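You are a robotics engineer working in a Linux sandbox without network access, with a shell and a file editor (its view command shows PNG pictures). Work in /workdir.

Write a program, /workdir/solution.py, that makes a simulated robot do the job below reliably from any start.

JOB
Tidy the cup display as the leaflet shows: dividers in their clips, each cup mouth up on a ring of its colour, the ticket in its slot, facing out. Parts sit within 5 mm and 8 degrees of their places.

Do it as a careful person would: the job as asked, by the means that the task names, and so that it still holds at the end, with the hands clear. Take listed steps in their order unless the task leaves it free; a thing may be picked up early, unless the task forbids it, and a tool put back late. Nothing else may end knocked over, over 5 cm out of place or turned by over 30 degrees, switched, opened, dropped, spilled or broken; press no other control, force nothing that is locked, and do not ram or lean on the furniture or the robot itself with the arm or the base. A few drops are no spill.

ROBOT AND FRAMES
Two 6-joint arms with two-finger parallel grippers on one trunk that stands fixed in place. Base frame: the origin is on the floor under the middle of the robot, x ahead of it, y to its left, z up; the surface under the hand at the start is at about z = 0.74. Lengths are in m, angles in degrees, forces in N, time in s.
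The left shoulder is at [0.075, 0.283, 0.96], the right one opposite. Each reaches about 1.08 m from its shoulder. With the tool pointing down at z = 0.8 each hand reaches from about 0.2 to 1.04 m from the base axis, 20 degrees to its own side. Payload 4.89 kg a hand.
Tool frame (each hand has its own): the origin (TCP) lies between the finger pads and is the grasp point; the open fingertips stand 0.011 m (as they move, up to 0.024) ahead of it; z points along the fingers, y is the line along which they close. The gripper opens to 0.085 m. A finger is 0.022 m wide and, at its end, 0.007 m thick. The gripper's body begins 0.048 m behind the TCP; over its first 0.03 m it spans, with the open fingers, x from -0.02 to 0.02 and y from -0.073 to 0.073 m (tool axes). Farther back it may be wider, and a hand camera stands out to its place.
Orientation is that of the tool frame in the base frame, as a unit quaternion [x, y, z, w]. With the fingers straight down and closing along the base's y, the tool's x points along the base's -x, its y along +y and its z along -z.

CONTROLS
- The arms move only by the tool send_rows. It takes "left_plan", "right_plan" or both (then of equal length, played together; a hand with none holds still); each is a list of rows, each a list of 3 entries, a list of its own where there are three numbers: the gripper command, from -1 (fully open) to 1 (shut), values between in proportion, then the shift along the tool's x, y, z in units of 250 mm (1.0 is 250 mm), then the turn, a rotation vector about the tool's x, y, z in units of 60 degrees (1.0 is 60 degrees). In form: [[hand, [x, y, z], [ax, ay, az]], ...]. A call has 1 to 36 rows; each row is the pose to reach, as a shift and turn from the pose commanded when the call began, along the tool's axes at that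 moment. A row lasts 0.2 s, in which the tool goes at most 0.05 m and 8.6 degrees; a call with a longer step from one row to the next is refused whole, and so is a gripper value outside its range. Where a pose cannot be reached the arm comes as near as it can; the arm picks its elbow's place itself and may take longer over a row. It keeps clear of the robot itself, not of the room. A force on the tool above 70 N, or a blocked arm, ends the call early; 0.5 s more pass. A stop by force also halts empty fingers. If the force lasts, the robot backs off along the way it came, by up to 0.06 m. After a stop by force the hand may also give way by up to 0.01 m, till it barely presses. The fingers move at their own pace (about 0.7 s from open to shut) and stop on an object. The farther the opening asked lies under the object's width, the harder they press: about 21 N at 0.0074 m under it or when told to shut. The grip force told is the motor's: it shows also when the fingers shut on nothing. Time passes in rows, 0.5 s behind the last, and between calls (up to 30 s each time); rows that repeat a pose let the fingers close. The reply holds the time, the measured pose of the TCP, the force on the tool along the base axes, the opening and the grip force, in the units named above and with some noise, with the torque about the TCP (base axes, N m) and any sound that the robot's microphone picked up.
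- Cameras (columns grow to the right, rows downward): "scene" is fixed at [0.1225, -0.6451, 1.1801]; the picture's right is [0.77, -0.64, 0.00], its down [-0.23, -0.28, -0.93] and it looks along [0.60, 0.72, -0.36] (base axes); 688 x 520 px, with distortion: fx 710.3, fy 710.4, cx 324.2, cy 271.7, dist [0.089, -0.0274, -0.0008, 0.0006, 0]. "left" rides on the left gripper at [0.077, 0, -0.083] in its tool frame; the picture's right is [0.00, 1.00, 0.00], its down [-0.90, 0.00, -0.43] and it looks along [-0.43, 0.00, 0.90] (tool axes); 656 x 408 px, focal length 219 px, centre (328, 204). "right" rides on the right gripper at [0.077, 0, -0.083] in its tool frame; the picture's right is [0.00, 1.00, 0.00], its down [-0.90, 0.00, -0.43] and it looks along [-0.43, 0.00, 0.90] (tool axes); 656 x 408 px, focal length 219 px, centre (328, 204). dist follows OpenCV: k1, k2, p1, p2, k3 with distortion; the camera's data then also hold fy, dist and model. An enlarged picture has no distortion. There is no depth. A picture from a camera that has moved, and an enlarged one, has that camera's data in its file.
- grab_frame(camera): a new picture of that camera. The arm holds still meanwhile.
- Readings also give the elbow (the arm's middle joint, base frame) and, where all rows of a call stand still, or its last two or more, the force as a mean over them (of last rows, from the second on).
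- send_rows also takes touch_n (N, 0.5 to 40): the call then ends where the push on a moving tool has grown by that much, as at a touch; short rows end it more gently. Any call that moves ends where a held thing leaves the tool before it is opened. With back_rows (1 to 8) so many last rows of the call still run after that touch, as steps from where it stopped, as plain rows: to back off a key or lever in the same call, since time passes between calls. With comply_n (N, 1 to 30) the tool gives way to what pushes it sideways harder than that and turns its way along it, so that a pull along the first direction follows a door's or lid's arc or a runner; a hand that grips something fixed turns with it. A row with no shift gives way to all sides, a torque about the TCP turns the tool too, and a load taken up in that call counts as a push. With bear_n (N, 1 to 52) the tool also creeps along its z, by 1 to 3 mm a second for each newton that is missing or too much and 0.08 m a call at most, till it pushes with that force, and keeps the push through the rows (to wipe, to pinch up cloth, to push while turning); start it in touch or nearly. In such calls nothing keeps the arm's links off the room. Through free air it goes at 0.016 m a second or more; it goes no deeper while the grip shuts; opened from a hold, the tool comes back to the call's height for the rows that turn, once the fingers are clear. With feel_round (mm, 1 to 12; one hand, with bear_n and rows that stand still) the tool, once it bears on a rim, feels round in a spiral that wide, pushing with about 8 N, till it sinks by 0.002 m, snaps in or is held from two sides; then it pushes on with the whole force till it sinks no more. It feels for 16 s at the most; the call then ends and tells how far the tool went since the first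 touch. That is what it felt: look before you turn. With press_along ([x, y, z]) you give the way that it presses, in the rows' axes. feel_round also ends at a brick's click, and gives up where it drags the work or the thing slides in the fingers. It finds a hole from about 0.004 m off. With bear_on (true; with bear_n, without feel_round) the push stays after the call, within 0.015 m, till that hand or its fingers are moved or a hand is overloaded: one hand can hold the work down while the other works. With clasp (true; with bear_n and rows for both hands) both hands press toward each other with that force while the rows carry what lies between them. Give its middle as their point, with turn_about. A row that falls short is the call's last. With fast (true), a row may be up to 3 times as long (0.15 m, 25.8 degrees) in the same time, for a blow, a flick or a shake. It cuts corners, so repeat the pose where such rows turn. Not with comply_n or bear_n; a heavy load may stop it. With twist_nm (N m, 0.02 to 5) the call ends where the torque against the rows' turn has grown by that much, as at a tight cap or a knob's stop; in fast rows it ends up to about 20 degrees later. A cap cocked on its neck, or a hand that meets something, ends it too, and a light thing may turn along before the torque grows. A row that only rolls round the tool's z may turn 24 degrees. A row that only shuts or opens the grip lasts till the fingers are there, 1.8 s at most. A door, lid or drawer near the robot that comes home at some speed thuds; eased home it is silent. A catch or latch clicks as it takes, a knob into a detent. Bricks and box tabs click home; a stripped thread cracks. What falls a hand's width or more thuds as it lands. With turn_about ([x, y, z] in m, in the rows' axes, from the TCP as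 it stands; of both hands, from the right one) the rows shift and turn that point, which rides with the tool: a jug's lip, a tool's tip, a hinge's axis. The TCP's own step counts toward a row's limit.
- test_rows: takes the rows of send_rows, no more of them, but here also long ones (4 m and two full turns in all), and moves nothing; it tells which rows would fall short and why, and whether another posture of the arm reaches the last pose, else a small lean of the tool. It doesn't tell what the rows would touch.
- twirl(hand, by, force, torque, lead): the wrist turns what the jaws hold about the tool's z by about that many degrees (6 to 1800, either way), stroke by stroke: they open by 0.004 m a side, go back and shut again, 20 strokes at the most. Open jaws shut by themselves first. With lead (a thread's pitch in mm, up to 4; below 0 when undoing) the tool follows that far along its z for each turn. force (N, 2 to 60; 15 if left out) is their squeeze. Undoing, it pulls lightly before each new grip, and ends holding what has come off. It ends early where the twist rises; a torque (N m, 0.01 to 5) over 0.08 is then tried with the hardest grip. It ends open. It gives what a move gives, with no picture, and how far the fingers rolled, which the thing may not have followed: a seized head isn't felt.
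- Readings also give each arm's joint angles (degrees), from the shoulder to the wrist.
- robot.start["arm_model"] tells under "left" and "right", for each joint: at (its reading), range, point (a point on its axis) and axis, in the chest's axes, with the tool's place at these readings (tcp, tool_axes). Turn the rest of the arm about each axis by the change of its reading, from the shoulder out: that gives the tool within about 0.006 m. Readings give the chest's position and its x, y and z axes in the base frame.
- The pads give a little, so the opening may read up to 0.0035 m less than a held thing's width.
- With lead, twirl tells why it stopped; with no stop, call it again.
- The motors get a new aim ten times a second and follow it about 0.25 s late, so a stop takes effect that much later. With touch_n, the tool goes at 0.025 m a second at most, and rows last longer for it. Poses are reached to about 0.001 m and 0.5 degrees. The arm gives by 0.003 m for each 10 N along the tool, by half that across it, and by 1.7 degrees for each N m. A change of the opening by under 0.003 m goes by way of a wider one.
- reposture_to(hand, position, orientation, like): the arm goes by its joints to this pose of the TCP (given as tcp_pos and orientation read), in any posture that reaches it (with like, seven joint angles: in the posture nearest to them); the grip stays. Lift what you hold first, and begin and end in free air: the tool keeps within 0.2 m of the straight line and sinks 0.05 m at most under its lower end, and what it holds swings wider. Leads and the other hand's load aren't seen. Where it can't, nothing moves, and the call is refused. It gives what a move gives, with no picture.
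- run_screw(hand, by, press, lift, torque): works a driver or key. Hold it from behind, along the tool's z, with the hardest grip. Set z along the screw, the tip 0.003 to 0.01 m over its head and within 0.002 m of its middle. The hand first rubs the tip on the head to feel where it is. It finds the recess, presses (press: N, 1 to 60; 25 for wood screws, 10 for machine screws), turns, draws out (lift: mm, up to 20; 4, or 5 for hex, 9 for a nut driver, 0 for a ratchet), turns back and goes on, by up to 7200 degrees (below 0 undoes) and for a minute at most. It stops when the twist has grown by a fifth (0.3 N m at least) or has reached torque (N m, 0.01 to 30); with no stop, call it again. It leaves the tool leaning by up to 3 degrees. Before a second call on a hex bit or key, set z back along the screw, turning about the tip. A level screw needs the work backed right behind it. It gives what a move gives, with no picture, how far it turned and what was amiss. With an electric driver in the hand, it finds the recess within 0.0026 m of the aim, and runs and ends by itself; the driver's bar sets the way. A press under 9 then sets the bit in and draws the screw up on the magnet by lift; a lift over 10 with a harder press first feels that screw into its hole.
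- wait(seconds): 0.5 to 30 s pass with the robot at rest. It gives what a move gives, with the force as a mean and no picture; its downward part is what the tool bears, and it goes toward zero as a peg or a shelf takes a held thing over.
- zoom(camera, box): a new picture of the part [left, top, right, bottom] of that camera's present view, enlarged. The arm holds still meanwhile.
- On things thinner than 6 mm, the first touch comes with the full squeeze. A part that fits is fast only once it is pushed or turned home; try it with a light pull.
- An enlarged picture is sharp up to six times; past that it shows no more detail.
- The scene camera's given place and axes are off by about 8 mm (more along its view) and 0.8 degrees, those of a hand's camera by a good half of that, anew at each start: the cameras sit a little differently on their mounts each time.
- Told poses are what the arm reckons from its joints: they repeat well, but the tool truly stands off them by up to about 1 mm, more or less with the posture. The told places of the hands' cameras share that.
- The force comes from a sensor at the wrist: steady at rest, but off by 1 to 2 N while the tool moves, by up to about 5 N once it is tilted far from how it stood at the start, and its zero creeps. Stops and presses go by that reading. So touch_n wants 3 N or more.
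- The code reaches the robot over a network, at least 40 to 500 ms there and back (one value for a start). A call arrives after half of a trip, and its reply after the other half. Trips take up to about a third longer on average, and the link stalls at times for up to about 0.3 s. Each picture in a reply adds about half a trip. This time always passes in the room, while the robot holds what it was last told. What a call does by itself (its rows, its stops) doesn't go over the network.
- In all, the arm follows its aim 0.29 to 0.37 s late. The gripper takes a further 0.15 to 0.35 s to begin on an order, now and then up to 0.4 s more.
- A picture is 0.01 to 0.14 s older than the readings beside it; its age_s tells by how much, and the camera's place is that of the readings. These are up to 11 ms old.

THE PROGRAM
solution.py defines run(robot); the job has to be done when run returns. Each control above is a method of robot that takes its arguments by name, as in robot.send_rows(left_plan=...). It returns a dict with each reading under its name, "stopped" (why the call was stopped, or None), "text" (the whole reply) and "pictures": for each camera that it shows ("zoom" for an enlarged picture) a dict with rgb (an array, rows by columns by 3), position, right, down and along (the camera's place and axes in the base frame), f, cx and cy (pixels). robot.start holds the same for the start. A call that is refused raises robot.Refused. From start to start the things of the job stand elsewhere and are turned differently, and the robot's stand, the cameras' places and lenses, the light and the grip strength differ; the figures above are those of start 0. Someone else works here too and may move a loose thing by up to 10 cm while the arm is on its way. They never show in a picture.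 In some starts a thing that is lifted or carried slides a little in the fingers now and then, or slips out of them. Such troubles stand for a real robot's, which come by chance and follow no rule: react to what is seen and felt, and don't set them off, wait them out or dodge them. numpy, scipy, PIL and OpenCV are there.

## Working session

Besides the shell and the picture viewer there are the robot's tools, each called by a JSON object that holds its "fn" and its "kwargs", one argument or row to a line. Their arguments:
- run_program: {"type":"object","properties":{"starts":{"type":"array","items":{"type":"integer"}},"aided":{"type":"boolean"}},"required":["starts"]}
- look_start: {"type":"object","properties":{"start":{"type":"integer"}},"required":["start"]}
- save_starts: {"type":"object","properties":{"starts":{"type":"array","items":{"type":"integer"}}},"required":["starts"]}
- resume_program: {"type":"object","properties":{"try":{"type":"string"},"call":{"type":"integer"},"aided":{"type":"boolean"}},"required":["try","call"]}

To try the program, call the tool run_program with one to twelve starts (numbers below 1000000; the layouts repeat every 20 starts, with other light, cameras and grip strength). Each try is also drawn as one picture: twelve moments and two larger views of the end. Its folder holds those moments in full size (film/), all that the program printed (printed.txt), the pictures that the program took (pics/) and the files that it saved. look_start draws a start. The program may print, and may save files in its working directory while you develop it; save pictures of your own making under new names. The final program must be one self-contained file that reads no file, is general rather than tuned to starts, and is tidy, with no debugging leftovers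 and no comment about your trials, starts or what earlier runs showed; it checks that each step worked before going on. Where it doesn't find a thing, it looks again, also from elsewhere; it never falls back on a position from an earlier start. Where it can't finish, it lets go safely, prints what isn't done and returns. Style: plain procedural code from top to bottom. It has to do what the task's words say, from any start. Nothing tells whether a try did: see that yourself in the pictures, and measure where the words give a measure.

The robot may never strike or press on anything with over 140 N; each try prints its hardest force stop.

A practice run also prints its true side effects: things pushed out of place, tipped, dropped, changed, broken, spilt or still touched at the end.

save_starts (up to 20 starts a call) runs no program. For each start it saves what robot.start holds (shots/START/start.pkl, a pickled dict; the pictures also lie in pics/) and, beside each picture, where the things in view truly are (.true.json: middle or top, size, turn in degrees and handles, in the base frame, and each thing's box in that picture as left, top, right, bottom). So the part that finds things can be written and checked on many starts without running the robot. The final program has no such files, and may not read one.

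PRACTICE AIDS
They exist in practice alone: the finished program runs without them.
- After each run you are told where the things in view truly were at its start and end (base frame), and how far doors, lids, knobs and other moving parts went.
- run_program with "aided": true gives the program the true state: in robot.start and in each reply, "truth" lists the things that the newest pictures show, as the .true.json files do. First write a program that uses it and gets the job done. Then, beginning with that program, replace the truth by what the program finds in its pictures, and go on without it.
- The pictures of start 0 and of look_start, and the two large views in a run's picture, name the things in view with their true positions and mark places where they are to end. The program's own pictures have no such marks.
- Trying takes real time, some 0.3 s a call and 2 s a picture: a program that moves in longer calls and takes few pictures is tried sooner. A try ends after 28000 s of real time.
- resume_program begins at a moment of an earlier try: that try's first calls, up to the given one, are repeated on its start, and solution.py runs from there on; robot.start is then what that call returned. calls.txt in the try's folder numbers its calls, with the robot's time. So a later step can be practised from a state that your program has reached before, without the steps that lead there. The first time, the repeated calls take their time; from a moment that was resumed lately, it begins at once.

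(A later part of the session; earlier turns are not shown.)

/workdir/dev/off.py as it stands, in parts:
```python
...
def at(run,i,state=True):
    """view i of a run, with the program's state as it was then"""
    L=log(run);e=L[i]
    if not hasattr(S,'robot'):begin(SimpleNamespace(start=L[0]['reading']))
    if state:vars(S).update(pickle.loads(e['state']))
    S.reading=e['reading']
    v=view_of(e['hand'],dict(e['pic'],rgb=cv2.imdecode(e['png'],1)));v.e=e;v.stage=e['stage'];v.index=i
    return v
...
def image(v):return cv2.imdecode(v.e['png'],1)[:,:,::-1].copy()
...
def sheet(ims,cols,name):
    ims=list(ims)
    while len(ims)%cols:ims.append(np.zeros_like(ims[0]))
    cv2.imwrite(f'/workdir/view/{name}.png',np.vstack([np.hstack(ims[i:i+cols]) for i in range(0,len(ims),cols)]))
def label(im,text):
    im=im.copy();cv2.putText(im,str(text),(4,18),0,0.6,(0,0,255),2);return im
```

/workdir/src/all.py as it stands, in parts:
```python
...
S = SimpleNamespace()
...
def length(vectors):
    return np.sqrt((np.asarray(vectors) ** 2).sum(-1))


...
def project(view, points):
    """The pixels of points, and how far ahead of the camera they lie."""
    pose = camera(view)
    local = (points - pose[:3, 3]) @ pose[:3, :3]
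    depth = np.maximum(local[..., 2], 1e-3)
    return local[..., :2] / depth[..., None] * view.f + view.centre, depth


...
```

{"fn": "run_program", "kwargs": {
  "starts": [1,3,4,5,6,7,8,9,10,19],
  "aided": true
}}

```text
start 1: the program ran to its end; ended at 266 s after 132 calls; force stops 0; side effects: none; picture: runs/026_start1/film.png
truly, at the start (base frame, m): cup display shelf middle [0.686, -0.078, 0.766], turned -96.0 degrees; shelf divider middle [0.665, -0.35, 0.791], turned 0.0 degrees; shelf divider middle [0.665, -0.395, 0.791], turned 0.0 degrees; cup price ticket middle [0.645, -0.44, 0.767], turned -180.0 degrees; blue paper cup middle [0.466, 0.107, 0.765], turned -60.0 degrees; orange paper cup middle [0.442, 0.201, 0.771], turned 103.0 degrees; green paper cup middle [0.661, 0.125, 0.771], turned 85.0 degrees; blue paper cup middle [0.567, 0.235, 0.765], turned -153.0 degrees; orange paper cup middle [0.746, 0.132, 0.765], turned 14.0 degrees; green paper cup middle [0.772, 0.265, 0.765], turned -136.0 degrees; green paper cup middle [0.504, -0.277, 0.765], turned -88.0 degrees; blue paper cup middle [0.456, -0.053, 0.771], turned -135.0 degrees; orange paper cup middle [0.749, -0.282, 0.765], turned 43.0 degrees; name plate middle [0.555, -0.61, 0.764], turned -90.0 degrees; top rail middle [0.645, -0.64, 0.758], turned -90.0 degrees
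truly, at the end (base frame, m): cup display shelf middle [0.686, -0.078, 0.766], turned -96.0 degrees; shelf divider middle [0.708, 0.03, 0.797], turned -6.0 degrees; shelf divider middle [0.667, -0.305, 0.755], turned 0.0 degrees; cup price ticket middle [0.588, -0.138, 0.768], turned -140.0 degrees; blue paper cup middle [0.466, 0.107, 0.765], turned -60.0 degrees; orange paper cup middle [0.442, 0.201, 0.771], turned 103.0 degrees; green paper cup middle [0.661, 0.125, 0.771], turned 85.0 degrees; blue paper cup middle [0.567, 0.235, 0.765], turned -153.0 degrees; orange paper cup middle [0.746, 0.132, 0.765], turned 14.0 degrees; green paper cup middle [0.772, 0.265, 0.765], turned -136.0 degrees; green paper cup middle [0.504, -0.277, 0.765], turned -88.0 degrees; blue paper cup middle [0.456, -0.053, 0.771], turned -135.0 degrees; orange paper cup middle [0.761, -0.241, 0.765], turned 52.0 degrees; display hook middle [0.534, 0.661, 0.779], turned -90.0 degrees; display hook middle [0.534, 0.713, 0.779], turned -90.0 degrees; display hook middle [0.534, 0.765, 0.779], turned -90.0 degrees
DROP divider 1/10 call 99 views 31 41
DROP ticket 12/17 call 132 views 42 52

start 3: the program ran to its end; ended at 194 s after 75 calls; force stops 0; side effects: none; picture: runs/026_start3/film.png
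truly, at the start (base frame, m): cup display shelf middle [0.609, -0.034, 0.766], turned -87.0 degrees; shelf divider middle [0.665, -0.3, 0.791], turned 0.0 degrees; shelf divider middle [0.665, -0.345, 0.791], turned 0.0 degrees; cup price ticket middle [0.645, -0.39, 0.767], turned -180.0 degrees; blue paper cup middle [0.512, 0.151, 0.765], turned -87.0 degrees; orange paper cup middle [0.496, 0.389, 0.771], turned 15.0 degrees; green paper cup middle [0.642, 0.16, 0.771], turned -52.0 degrees; blue paper cup middle [0.614, 0.297, 0.765], turned -129.0 degrees; orange paper cup middle [0.735, 0.16, 0.765], turned 2.0 degrees; green paper cup middle [0.829, 0.275, 0.765], turned -100.0 degrees; green paper cup middle [0.552, -0.231, 0.765], turned -112.0 degrees; blue paper cup middle [0.657, -0.22, 0.771], turned -20.0 degrees; orange paper cup middle [0.753, -0.221, 0.765], turned 93.0 degrees; figure cassette middle [0.74, -0.59, 0.796], turned -90.0 degrees; name plate middle [0.555, -0.56, 0.764], turned -90.0 degrees; top rail middle [0.645, -0.59, 0.758], turned -90.0 degrees
truly, at the end (base frame, m): cup display shelf middle [0.609, -0.034, 0.766], turned -87.0 degrees; shelf divider middle [0.647, -0.237, 0.763], turned 3.0 degrees; shelf divider middle [0.665, -0.345, 0.791], turned 0.0 degrees; cup price ticket middle [0.645, -0.39, 0.767], turned -180.0 degrees; blue paper cup middle [0.512, 0.151, 0.765], turned -87.0 degrees; orange paper cup middle [0.496, 0.389, 0.771], turned 15.0 degrees; green paper cup middle [0.642, 0.16, 0.771], turned -52.0 degrees; blue paper cup middle [0.614, 0.297, 0.765], turned -129.0 degrees; orange paper cup middle [0.735, 0.16, 0.765], turned 2.0 degrees; green paper cup middle [0.829, 0.275, 0.765], turned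 -100.0 degrees; green paper cup middle [0.536, -0.187, 0.765], turned -77.0 degrees; blue paper cup middle [0.645, -0.166, 0.778], turned -15.0 degrees; orange paper cup middle [0.769, -0.165, 0.765], turned 103.0 degrees; figure cassette middle [0.74, -0.59, 0.796], turned -90.0 degrees; cup display leaflet middle [0.914, -0.016, 0.873], turned -89.0 degrees; purple comb middle [0.667, 0.765, 0.801], turned -90.0 degrees
DROP divider 2/17 call 75 views 23 33

start 4: the program ran to its end; ended at 266 s after 130 calls; force stops 0; side effects: none; picture: runs/026_start4/film.png
truly, at the start (base frame, m): cup display shelf middle [0.738, -0.018, 0.766], turned -89.0 degrees; shelf divider middle [0.765, -0.3, 0.791], turned 0.0 degrees; shelf divider middle [0.765, -0.345, 0.791], turned 0.0 degrees; cup price ticket middle [0.745, -0.39, 0.767], turned -180.0 degrees; blue paper cup middle [0.662, 0.166, 0.765], turned -70.0 degrees; orange paper cup middle [0.546, 0.13, 0.771], turned -88.0 degrees; green paper cup middle [1.018, 0.293, 0.771], turned 149.0 degrees; blue paper cup middle [0.739, 0.287, 0.765], turned -170.0 degrees; orange paper cup middle [0.812, 0.167, 0.765], turned -18.0 degrees; green paper cup middle [0.877, 0.262, 0.765], turned -80.0 degrees; green paper cup middle [0.665, -0.245, 0.765], turned -85.0 degrees; blue paper cup middle [0.757, -0.235, 0.771], turned 175.0 degrees; orange paper cup middle [0.856, -0.21, 0.765], turned 78.0 degrees; name plate middle [0.655, -0.56, 0.764], turned -90.0 degrees; figure cassette middle [0.84, -0.59, 0.796], turned -90.0 degrees; top rail middle [0.745, -0.59, 0.758], turned -90.0 degrees
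truly, at the end (base frame, m): cup display shelf middle [0.738, -0.018, 0.766], turned -89.0 degrees; shelf divider middle [0.745, 0.092, 0.797], turned 1.0 degrees; shelf divider middle [0.759, -0.246, 0.804], turned 1.0 degrees; cup price ticket middle [0.739, -0.374, 0.754], turned -180.0 degrees; blue paper cup middle [0.662, 0.166, 0.765], turned -70.0 degrees; orange paper cup middle [0.546, 0.13, 0.771], turned -88.0 degrees; green paper cup middle [1.018, 0.293, 0.771], turned 149.0 degrees; blue paper cup middle [0.739, 0.287, 0.765], turned -170.0 degrees; orange paper cup middle [0.812, 0.167, 0.765], turned -18.0 degrees; green paper cup middle [0.877, 0.262, 0.765], turned -80.0 degrees; green paper cup middle [0.665, -0.245, 0.765], turned -85.0 degrees; blue paper cup middle [0.756, -0.236, 0.771], turned 175.0 degrees; orange paper cup middle [0.856, -0.21, 0.765], turned 78.0 degrees; figure cassette middle [0.84, -0.59, 0.796], turned -90.0 degrees; display hook middle [0.634, 0.711, 0.779], turned -90.0 degrees; top rail middle [0.745, -0.59, 0.758], turned -90.0 degrees
DROP divider 4/10 call 97 views 30 40
DROP ticket 1/17 call 130 views 41 51

start 5: the program ran to its end; ended at 203 s after 75 calls; force stops 0; side effects: none; picture: runs/026_start5/film.png
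truly, at the start (base frame, m): cup display shelf middle [0.636, 0.084, 0.766], turned -92.0 degrees; shelf divider middle [0.665, -0.2, 0.791], turned 0.0 degrees; shelf divider middle [0.665, -0.245, 0.791], turned 0.0 degrees; cup price ticket middle [0.645, -0.29, 0.767], turned -180.0 degrees; blue paper cup middle [0.547, 0.26, 0.765], turned -91.0 degrees; orange paper cup middle [0.734, 0.525, 0.771], turned 12.0 degrees; green paper cup middle [0.544, 0.398, 0.771], turned 164.0 degrees; blue paper cup middle [0.663, 0.414, 0.765], turned -179.0 degrees; orange paper cup middle [0.706, 0.274, 0.765], turned 2.0 degrees; green paper cup middle [0.794, 0.401, 0.765], turned -111.0 degrees; green paper cup middle [0.45, -0.019, 0.765], turned -133.0 degrees; blue paper cup middle [0.543, -0.113, 0.771], turned -11.0 degrees; orange paper cup middle [0.684, -0.11, 0.765], turned 73.0 degrees
truly, at the end (base frame, m): cup display shelf middle [0.636, 0.084, 0.766], turned -92.0 degrees; shelf divider middle [0.655, -0.072, 0.75], turned -26.0 degrees; shelf divider middle [0.665, -0.245, 0.791], turned 0.0 degrees; cup price ticket middle [0.645, -0.29, 0.767], turned -180.0 degrees; blue paper cup middle [0.547, 0.26, 0.765], turned -91.0 degrees; orange paper cup middle [0.734, 0.525, 0.771], turned 12.0 degrees; green paper cup middle [0.544, 0.398, 0.771], turned 164.0 degrees; blue paper cup middle [0.663, 0.414, 0.765], turned -179.0 degrees; orange paper cup middle [0.706, 0.274, 0.765], turned 2.0 degrees; green paper cup middle [0.794, 0.401, 0.765], turned -111.0 degrees; green paper cup middle [0.45, -0.019, 0.765], turned -133.0 degrees; blue paper cup middle [0.543, -0.113, 0.771], turned -11.0 degrees; orange paper cup middle [0.649, -0.159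, 0.765], turned 95.0 degrees; cup display leaflet middle [0.934, 0.07, 0.873], turned -90.0 degrees; figure cassette middle [0.74, -0.49, 0.796], turned -90.0 degrees; display hook middle [0.534, 0.811, 0.779], turned -90.0 degrees
DROP divider 6/17 call 75 views 23 33

start 6: the program ran to its end; ended at 178 s after 75 calls; force stops 0; side effects: none; picture: runs/026_start6/film.png
truly, at the start (base frame, m): cup display shelf middle [0.669, 0.014, 0.766], turned -89.0 degrees; shelf divider middle [0.665, -0.25, 0.791], turned 0.0 degrees; shelf divider middle [0.665, -0.295, 0.791], turned 0.0 degrees; cup price ticket middle [0.645, -0.34, 0.767], turned -180.0 degrees; blue paper cup middle [0.468, 0.16, 0.765], turned -37.0 degrees; orange paper cup middle [0.461, 0.33, 0.771], turned -91.0 degrees; green paper cup middle [0.648, 0.205, 0.771], turned -52.0 degrees; blue paper cup middle [0.66, 0.351, 0.765], turned -154.0 degrees; orange paper cup middle [0.745, 0.214, 0.765], turned -3.0 degrees; green paper cup middle [0.772, 0.345, 0.765], turned -140.0 degrees; green paper cup middle [0.621, -0.169, 0.765], turned -103.0 degrees; blue paper cup middle [0.412, -0.121, 0.771], turned 133.0 degrees; orange paper cup middle [0.749, -0.172, 0.765], turned 72.0 degrees
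truly, at the end (base frame, m): cup display shelf middle [0.669, 0.014, 0.766], turned -89.0 degrees; shelf divider middle [0.676, -0.039, 0.805], turned 1.0 degrees; shelf divider middle [0.665, -0.295, 0.791], turned 0.0 degrees; cup price ticket middle [0.645, -0.34, 0.767], turned -180.0 degrees; blue paper cup middle [0.468, 0.16, 0.765], turned -37.0 degrees; orange paper cup middle [0.461, 0.33, 0.771], turned -91.0 degrees; green paper cup middle [0.648, 0.205, 0.771], turned -52.0 degrees; blue paper cup middle [0.66, 0.351, 0.765], turned -154.0 degrees; orange paper cup middle [0.745, 0.214, 0.765], turned -3.0 degrees; green paper cup middle [0.772, 0.345, 0.765], turned -140.0 degrees; green paper cup middle [0.621, -0.169, 0.765], turned -103.0 degrees; blue paper cup middle [0.412, -0.121, 0.771], turned 133.0 degrees; orange paper cup middle [0.749, -0.172, 0.765], turned 72.0 degrees; display hook middle [0.534, 0.761, 0.779], turned -90.0 degrees; figure cassette middle [0.74, -0.54, 0.796], turned -90.0 degrees; cup display leaflet middle [0.927, 0.011, 0.873], turned -88.0 degrees
DROP divider 9/17 call 75 views 23 33

start 7: the program ran to its end; ended at 269 s after 130 calls; force stops 0; side effects: none; picture: runs/026_start7/film.png
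truly, at the start (base frame, m): cup display shelf middle [0.562, 0.113, 0.766], turned 178.0 degrees; shelf divider middle [0.665, -0.15, 0.791], turned 0.0 degrees; shelf divider middle [0.665, -0.195, 0.791], turned 0.0 degrees; cup price ticket middle [0.645, -0.24, 0.767], turned -180.0 degrees; blue paper cup middle [0.522, 0.299, 0.765], turned -61.0 degrees; orange paper cup middle [0.409, 0.417, 0.771], turned 127.0 degrees; green paper cup middle [0.664, 0.306, 0.771], turned -63.0 degrees; blue paper cup middle [0.658, 0.433, 0.765], turned -174.0 degrees; orange paper cup middle [0.77, 0.317, 0.765], turned -10.0 degrees; green paper cup middle [0.829, 0.448, 0.765], turned -93.0 degrees; green paper cup middle [0.511, -0.082, 0.765], turned -114.0 degrees; blue paper cup middle [0.655, -0.077, 0.771], turned 163.0 degrees; orange paper cup middle [0.768, -0.052, 0.765], turned 86.0 degrees; name plate middle [0.555, -0.41, 0.764], turned -90.0 degrees; cup display leaflet middle [0.926, 0.142, 0.873], turned -90.0 degrees
truly, at the end (base frame, m): cup display shelf middle [0.562, 0.113, 0.766], turned 178.0 degrees; shelf divider middle [0.673, 0.1, 0.797], turned 88.0 degrees; shelf divider middle [0.405, 0.091, 0.75], turned 74.0 degrees; cup price ticket middle [0.604, 0.006, 0.773], turned 179.0 degrees; blue paper cup middle [0.522, 0.299, 0.765], turned -61.0 degrees; orange paper cup middle [0.409, 0.417, 0.771], turned 127.0 degrees; green paper cup middle [0.664, 0.306, 0.771], turned -63.0 degrees; blue paper cup middle [0.658, 0.433, 0.765], turned -174.0 degrees; orange paper cup middle [0.77, 0.317, 0.765], turned -10.0 degrees; green paper cup middle [0.829, 0.448, 0.765], turned -93.0 degrees; green paper cup middle [0.511, -0.082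, 0.765], turned -114.0 degrees; blue paper cup middle [0.655, -0.077, 0.771], turned 163.0 degrees; orange paper cup middle [0.768, -0.052, 0.765], turned 86.0 degrees; figure cassette middle [0.74, -0.44, 0.796], turned -90.0 degrees; top rail middle [0.645, -0.44, 0.758], turned -90.0 degrees; name plate middle [0.555, -0.41, 0.764], turned -90.0 degrees
DROP divider 14/16 call 97 views 30 40
DROP ticket 10/20 call 130 views 41 51

start 8: the program ran to its end; ended at 201 s after 75 calls; force stops 0; side effects: none; picture: runs/026_start8/film.png
truly, at the start (base frame, m): cup display shelf middle [0.647, 0.087, 0.766], turned -88.0 degrees; shelf divider middle [0.665, -0.2, 0.791], turned 0.0 degrees; shelf divider middle [0.665, -0.245, 0.791], turned 0.0 degrees; cup price ticket middle [0.645, -0.29, 0.767], turned -180.0 degrees; blue paper cup middle [0.613, 0.273, 0.765], turned -80.0 degrees; orange paper cup middle [0.381, 0.159, 0.771], turned 12.0 degrees; green paper cup middle [0.387, 0.27, 0.771], turned -178.0 degrees; blue paper cup middle [0.619, 0.392, 0.765], turned -156.0 degrees; orange paper cup middle [0.724, 0.283, 0.765], turned 11.0 degrees; green paper cup middle [0.748, 0.419, 0.765], turned -115.0 degrees; green paper cup middle [0.598, -0.149, 0.765], turned -84.0 degrees; blue paper cup middle [0.866, -0.215, 0.771], turned 20.0 degrees; orange paper cup middle [0.694, -0.117, 0.765], turned 110.0 degrees; name plate middle [0.555, -0.46, 0.764], turned -90.0 degrees; figure cassette middle [0.74, -0.49, 0.796], turned -90.0 degrees; top rail middle [0.645, -0.49, 0.758], turned -90.0 degrees
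truly, at the end (base frame, m): cup display shelf middle [0.647, 0.087, 0.766], turned -88.0 degrees; shelf divider middle [0.654, 0.18, 0.774], turned -1.0 degrees; shelf divider middle [0.665, -0.245, 0.791], turned 0.0 degrees; cup price ticket middle [0.645, -0.29, 0.767], turned -180.0 degrees; blue paper cup middle [0.613, 0.273, 0.765], turned -80.0 degrees; orange paper cup middle [0.381, 0.159, 0.771], turned 12.0 degrees; green paper cup middle [0.387, 0.27, 0.771], turned -178.0 degrees; blue paper cup middle [0.619, 0.392, 0.765], turned -156.0 degrees; orange paper cup middle [0.724, 0.283, 0.765], turned 11.0 degrees; green paper cup middle [0.748, 0.419, 0.765], turned -115.0 degrees; green paper cup middle [0.598, -0.149, 0.765], turned -84.0 degrees; blue paper cup middle [0.866, -0.215, 0.771], turned 20.0 degrees; orange paper cup middle [0.694, -0.117, 0.765], turned 110.0 degrees; cup display leaflet middle [0.926, 0.071, 0.873], turned -90.0 degrees; figure cassette middle [0.74, -0.49, 0.796], turned -90.0 degrees
DROP divider 14/17 call 75 views 23 33

start 9: the program ran to its end; ended at 270 s after 130 calls; force stops 0; side effects: none; picture: runs/026_start9/film.png
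truly, at the start (base frame, m): cup display shelf middle [0.621, 0.021, 0.766], turned -89.0 degrees; shelf divider middle [0.665, -0.25, 0.791], turned 0.0 degrees; shelf divider middle [0.665, -0.295, 0.791], turned 0.0 degrees; cup price ticket middle [0.645, -0.34, 0.767], turned -180.0 degrees; blue paper cup middle [0.524, 0.204, 0.765], turned -92.0 degrees; orange paper cup middle [0.445, 0.363, 0.771], turned 45.0 degrees; green paper cup middle [0.659, 0.213, 0.771], turned -51.0 degrees; blue paper cup middle [0.536, 0.339, 0.765], turned -174.0 degrees; orange paper cup middle [0.755, 0.209, 0.765], turned 26.0 degrees; green paper cup middle [0.8, 0.323, 0.765], turned -141.0 degrees; green paper cup middle [0.556, -0.177, 0.765], turned -97.0 degrees; blue paper cup middle [0.667, -0.165, 0.771], turned -20.0 degrees; orange paper cup middle [0.762, -0.175, 0.765], turned 80.0 degrees; name plate middle [0.555, -0.51, 0.764], turned -90.0 degrees; figure cassette middle [0.74, -0.54, 0.796], turned -90.0 degrees; top rail middle [0.645, -0.54, 0.758], turned -90.0 degrees
truly, at the end (base frame, m): cup display shelf middle [0.621, 0.021, 0.766], turned -89.0 degrees; shelf divider middle [0.629, 0.132, 0.797], turned 1.0 degrees; shelf divider middle [0.635, -0.135, 0.757], turned -11.0 degrees; cup price ticket middle [0.6, -0.202, 0.742], turned -177.0 degrees; blue paper cup middle [0.524, 0.204, 0.765], turned -92.0 degrees; orange paper cup middle [0.445, 0.363, 0.771], turned 45.0 degrees; green paper cup middle [0.659, 0.213, 0.771], turned -51.0 degrees; blue paper cup middle [0.536, 0.339, 0.765], turned -174.0 degrees; orange paper cup middle [0.755, 0.209, 0.765], turned 26.0 degrees; green paper cup middle [0.8, 0.323, 0.765], turned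 -141.0 degrees; green paper cup middle [0.527, -0.187, 0.765], turned -95.0 degrees; blue paper cup middle [0.662, -0.208, 0.772], turned -11.0 degrees; orange paper cup middle [0.77, -0.208, 0.765], turned 111.0 degrees; display hook middle [0.534, 0.761, 0.779], turned -90.0 degrees; figure cassette middle [0.74, -0.54, 0.796], turned -90.0 degrees; cup display leaflet middle [0.934, 0.02, 0.873], turned -90.0 degrees
DROP divider 8/10 call 97 views 30 40
DROP ticket 5/17 call 130 views 41 51

start 10: the program ran to its end; ended at 170 s after 75 calls; force stops 0; side effects: none; picture: runs/026_start10/film.png
truly, at the start (base frame, m): cup display shelf middle [0.614, 0.015, 0.766], turned -88.0 degrees; shelf divider middle [0.665, -0.25, 0.791], turned 0.0 degrees; shelf divider middle [0.665, -0.295, 0.791], turned 0.0 degrees; cup price ticket middle [0.645, -0.34, 0.767], turned -180.0 degrees; blue paper cup middle [0.521, 0.219, 0.765], turned -41.0 degrees; orange paper cup middle [0.528, 0.327, 0.771], turned 118.0 degrees; green paper cup middle [0.663, 0.21, 0.771], turned -50.0 degrees; blue paper cup middle [0.641, 0.354, 0.765], turned -149.0 degrees; orange paper cup middle [0.767, 0.23, 0.765], turned -20.0 degrees; green paper cup middle [0.786, 0.357, 0.765], turned -137.0 degrees; green paper cup middle [0.428, -0.122, 0.765], turned -71.0 degrees; blue paper cup middle [0.648, -0.173, 0.771], turned -22.0 degrees; orange paper cup middle [0.743, -0.198, 0.765], turned 78.0 degrees; name plate middle [0.555, -0.51, 0.764], turned -90.0 degrees; figure cassette middle [0.74, -0.54, 0.796], turned -90.0 degrees; top rail middle [0.645, -0.54, 0.758], turned -90.0 degrees
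truly, at the end (base frame, m): cup display shelf middle [0.614, 0.015, 0.766], turned -88.0 degrees; shelf divider middle [0.672, -0.198, 0.745], turned -1.0 degrees; shelf divider middle [0.665, -0.296, 0.791], turned 0.0 degrees; cup price ticket middle [0.645, -0.34, 0.767], turned -180.0 degrees; blue paper cup middle [0.521, 0.219, 0.765], turned -41.0 degrees; orange paper cup middle [0.528, 0.327, 0.771], turned 118.0 degrees; green paper cup middle [0.663, 0.21, 0.771], turned -50.0 degrees; blue paper cup middle [0.641, 0.354, 0.765], turned -149.0 degrees; orange paper cup middle [0.767, 0.23, 0.765], turned -20.0 degrees; green paper cup middle [0.786, 0.357, 0.765], turned -137.0 degrees; green paper cup middle [0.428, -0.122, 0.765], turned -71.0 degrees; blue paper cup middle [0.654, -0.131, 0.772], turned -30.0 degrees; orange paper cup middle [0.752, -0.126, 0.765], turned 111.0 degrees; figure cassette middle [0.74, -0.54, 0.796], turned -90.0 degrees; cup display leaflet middle [0.924, -0.004, 0.873], turned -90.0 degrees; top rail middle [0.645, -0.54, 0.758], turned -90.0 degrees
DROP divider 1/17 call 75 views 23 33

start 19: the program ran to its end; ended at 317 s after 130 calls; force stops 0; side effects: none; picture: runs/026_start19/film.png
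truly, at the start (base frame, m): cup display shelf middle [0.605, 0.022, 0.766], turned 93.0 degrees; shelf divider middle [0.665, -0.25, 0.791], turned 0.0 degrees; shelf divider middle [0.665, -0.295, 0.791], turned 0.0 degrees; cup price ticket middle [0.645, -0.34, 0.767], turned -180.0 degrees; blue paper cup middle [0.545, 0.26, 0.765], turned -65.0 degrees; orange paper cup middle [0.541, 0.373, 0.771], turned 101.0 degrees; green paper cup middle [0.656, 0.212, 0.771], turned -45.0 degrees; blue paper cup middle [0.652, 0.341, 0.765], turned -173.0 degrees; orange paper cup middle [0.748, 0.228, 0.765], turned 7.0 degrees; green paper cup middle [0.843, 0.311, 0.765], turned -107.0 degrees; green paper cup middle [0.564, -0.184, 0.765], turned -90.0 degrees; blue paper cup middle [0.664, -0.163, 0.771], turned -25.0 degrees; orange paper cup middle [0.758, -0.17, 0.765], turned 80.0 degrees; cup display leaflet middle [0.913, -0.017, 0.873], turned -89.0 degrees; figure cassette middle [0.74, -0.54, 0.796], turned -90.0 degrees; name plate middle [0.555, -0.51, 0.764], turned -90.0 degrees
truly, at the end (base frame, m): cup display shelf middle [0.605, 0.022, 0.766], turned 93.0 degrees; shelf divider middle [0.602, -0.087, 0.797], turned 3.0 degrees; shelf divider middle [0.607, -0.031, 0.762], turned -1.0 degrees; cup price ticket middle [0.741, -0.117, 0.742], turned -168.0 degrees; blue paper cup middle [0.545, 0.26, 0.765], turned -65.0 degrees; orange paper cup middle [0.541, 0.373, 0.771], turned 101.0 degrees; green paper cup middle [0.656, 0.212, 0.771], turned -45.0 degrees; blue paper cup middle [0.652, 0.341, 0.765], turned -173.0 degrees; orange paper cup middle [0.748, 0.228, 0.765], turned 7.0 degrees; green paper cup middle [0.843, 0.311,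 0.765], turned -107.0 degrees; green paper cup middle [0.564, -0.184, 0.765], turned -90.0 degrees; blue paper cup middle [0.677, -0.155, 0.765], turned -67.0 degrees; orange paper cup middle [0.758, -0.17, 0.765], turned 80.0 degrees; display hook middle [0.534, 0.761, 0.779], turned -90.0 degrees; cup display leaflet middle [0.913, -0.017, 0.873], turned -89.0 degrees; figure cassette middle [0.74, -0.54, 0.796], turned -90.0 degrees
DROP divider 12/19 call 97 views 30 40
DROP ticket 7/17 call 130 views 41 51
```

```bash
cd /workdir/dev; cat > cases.py <<'E'
CASES=[('025_start0','divider',75,23),('025_start2','divider',97,30),('026_start1','divider',99,31),('026_start3','divider',75,23),('026_start4','divider',97,30),('026_start5','divider',75,23),('026_start6','divider',75,23),('026_start7','divider',97,30),('026_start8','divider',75,23),('026_start9','divider',97,30),('026_start10','divider',75,23),('026_start19','divider',97,30),
('026_start1','ticket',132,42),('026_start4','ticket',130,41),('026_start7','ticket',130,41),('026_start9','ticket',130,41),('026_start19','ticket',130,41)]
E
cat > t9.py <<'E'
from off import *
from cases import CASES
ims=[]
for run,kind,call,i in CASES:
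    V=[at(run,k) for k in range(i,i+10)]
    ts={tuple(t['centre']):t for v in V for t in v.e['truth'] if kind in t['name']}.values()
    t=[t for t in ts if all(length(np.array(t['centre'])-x.pose[:3,3])>0.005 for x in S.things)][0]
    c=np.array(t['centre'])
    print(run,kind,t['centre'],t['yaw'],t['tilt'],t['size'],t['foot_top_z'])
    def q(v):
        uv,d=project(v,c[None]); return length(uv[0]-[328,150])+300*d[0]
    v=min(V,key=q); uv=project(v,c[None])[0][0].astype(int)
    im=np.pad(image(v),((200,200),(200,200),(0,0)))[uv[1]+70:uv[1]+330,uv[0]+40:uv[0]+360]
    ims.append(label(im,run[4:]+kind[0]))
sheet(ims,6,'a')
E
python3 t9.py
```

```text
025_start0 divider [0.686, 0.102, 0.777] -9.0 90 [0.21, 0.003, 0.09] [0.768, 0.786]
025_start2 divider [0.636, -0.149, 0.741] -7.0 90 [0.21, 0.003, 0.09] [0.74, 0.743]
026_start1 divider [0.667, -0.305, 0.755] 0.0 108 [0.21, 0.003, 0.09] [0.74, 0.77]
026_start3 divider [0.647, -0.237, 0.763] 3.0 67 [0.21, 0.003, 0.09] [0.74, 0.787]
026_start4 divider [0.759, -0.246, 0.804] 1.0 90 [0.21, 0.003, 0.09] [0.803, 0.806]
026_start5 divider [0.655, -0.072, 0.75] -26.0 84 [0.21, 0.003, 0.09] [0.74, 0.761]
026_start6 divider [0.676, -0.039, 0.805] 1.0 5 [0.21, 0.003, 0.09] [0.752, 0.858]
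026_start7 divider [0.405, 0.091, 0.75] 74.0 97 [0.21, 0.003, 0.09] [0.74, 0.76]
026_start8 divider [0.654, 0.18, 0.774] -1.0 71 [0.21, 0.003, 0.09] [0.752, 0.795]
026_start9 divider [0.634, -0.135, 0.757] -11.0 85 [0.21, 0.003, 0.09] [0.74, 0.773]
026_start10 divider [0.672, -0.198, 0.745] -1.0 86 [0.21, 0.003, 0.09] [0.74, 0.75]
026_start19 divider [0.607, -0.031, 0.762] -1.0 90 [0.21, 0.003, 0.09] [0.752, 0.772]
026_start1 ticket [0.588, -0.138, 0.768] -140.0 76 [0.07, 0.004, 0.042] [0.752, 0.784]
026_start4 ticket [0.739, -0.374, 0.754] -180.0 71 [0.07, 0.004, 0.042] [0.746, 0.763]
026_start7 ticket [0.604, 0.006, 0.773] 179.0 0 [0.07, 0.004, 0.042] [0.752, 0.794]
026_start9 ticket [0.6, -0.202, 0.742] -177.0 90 [0.07, 0.004, 0.042] [0.74, 0.744]
026_start19 ticket [0.741, -0.117, 0.742] -168.0 90 [0.07, 0.004, 0.042] [0.74, 0.744]
```

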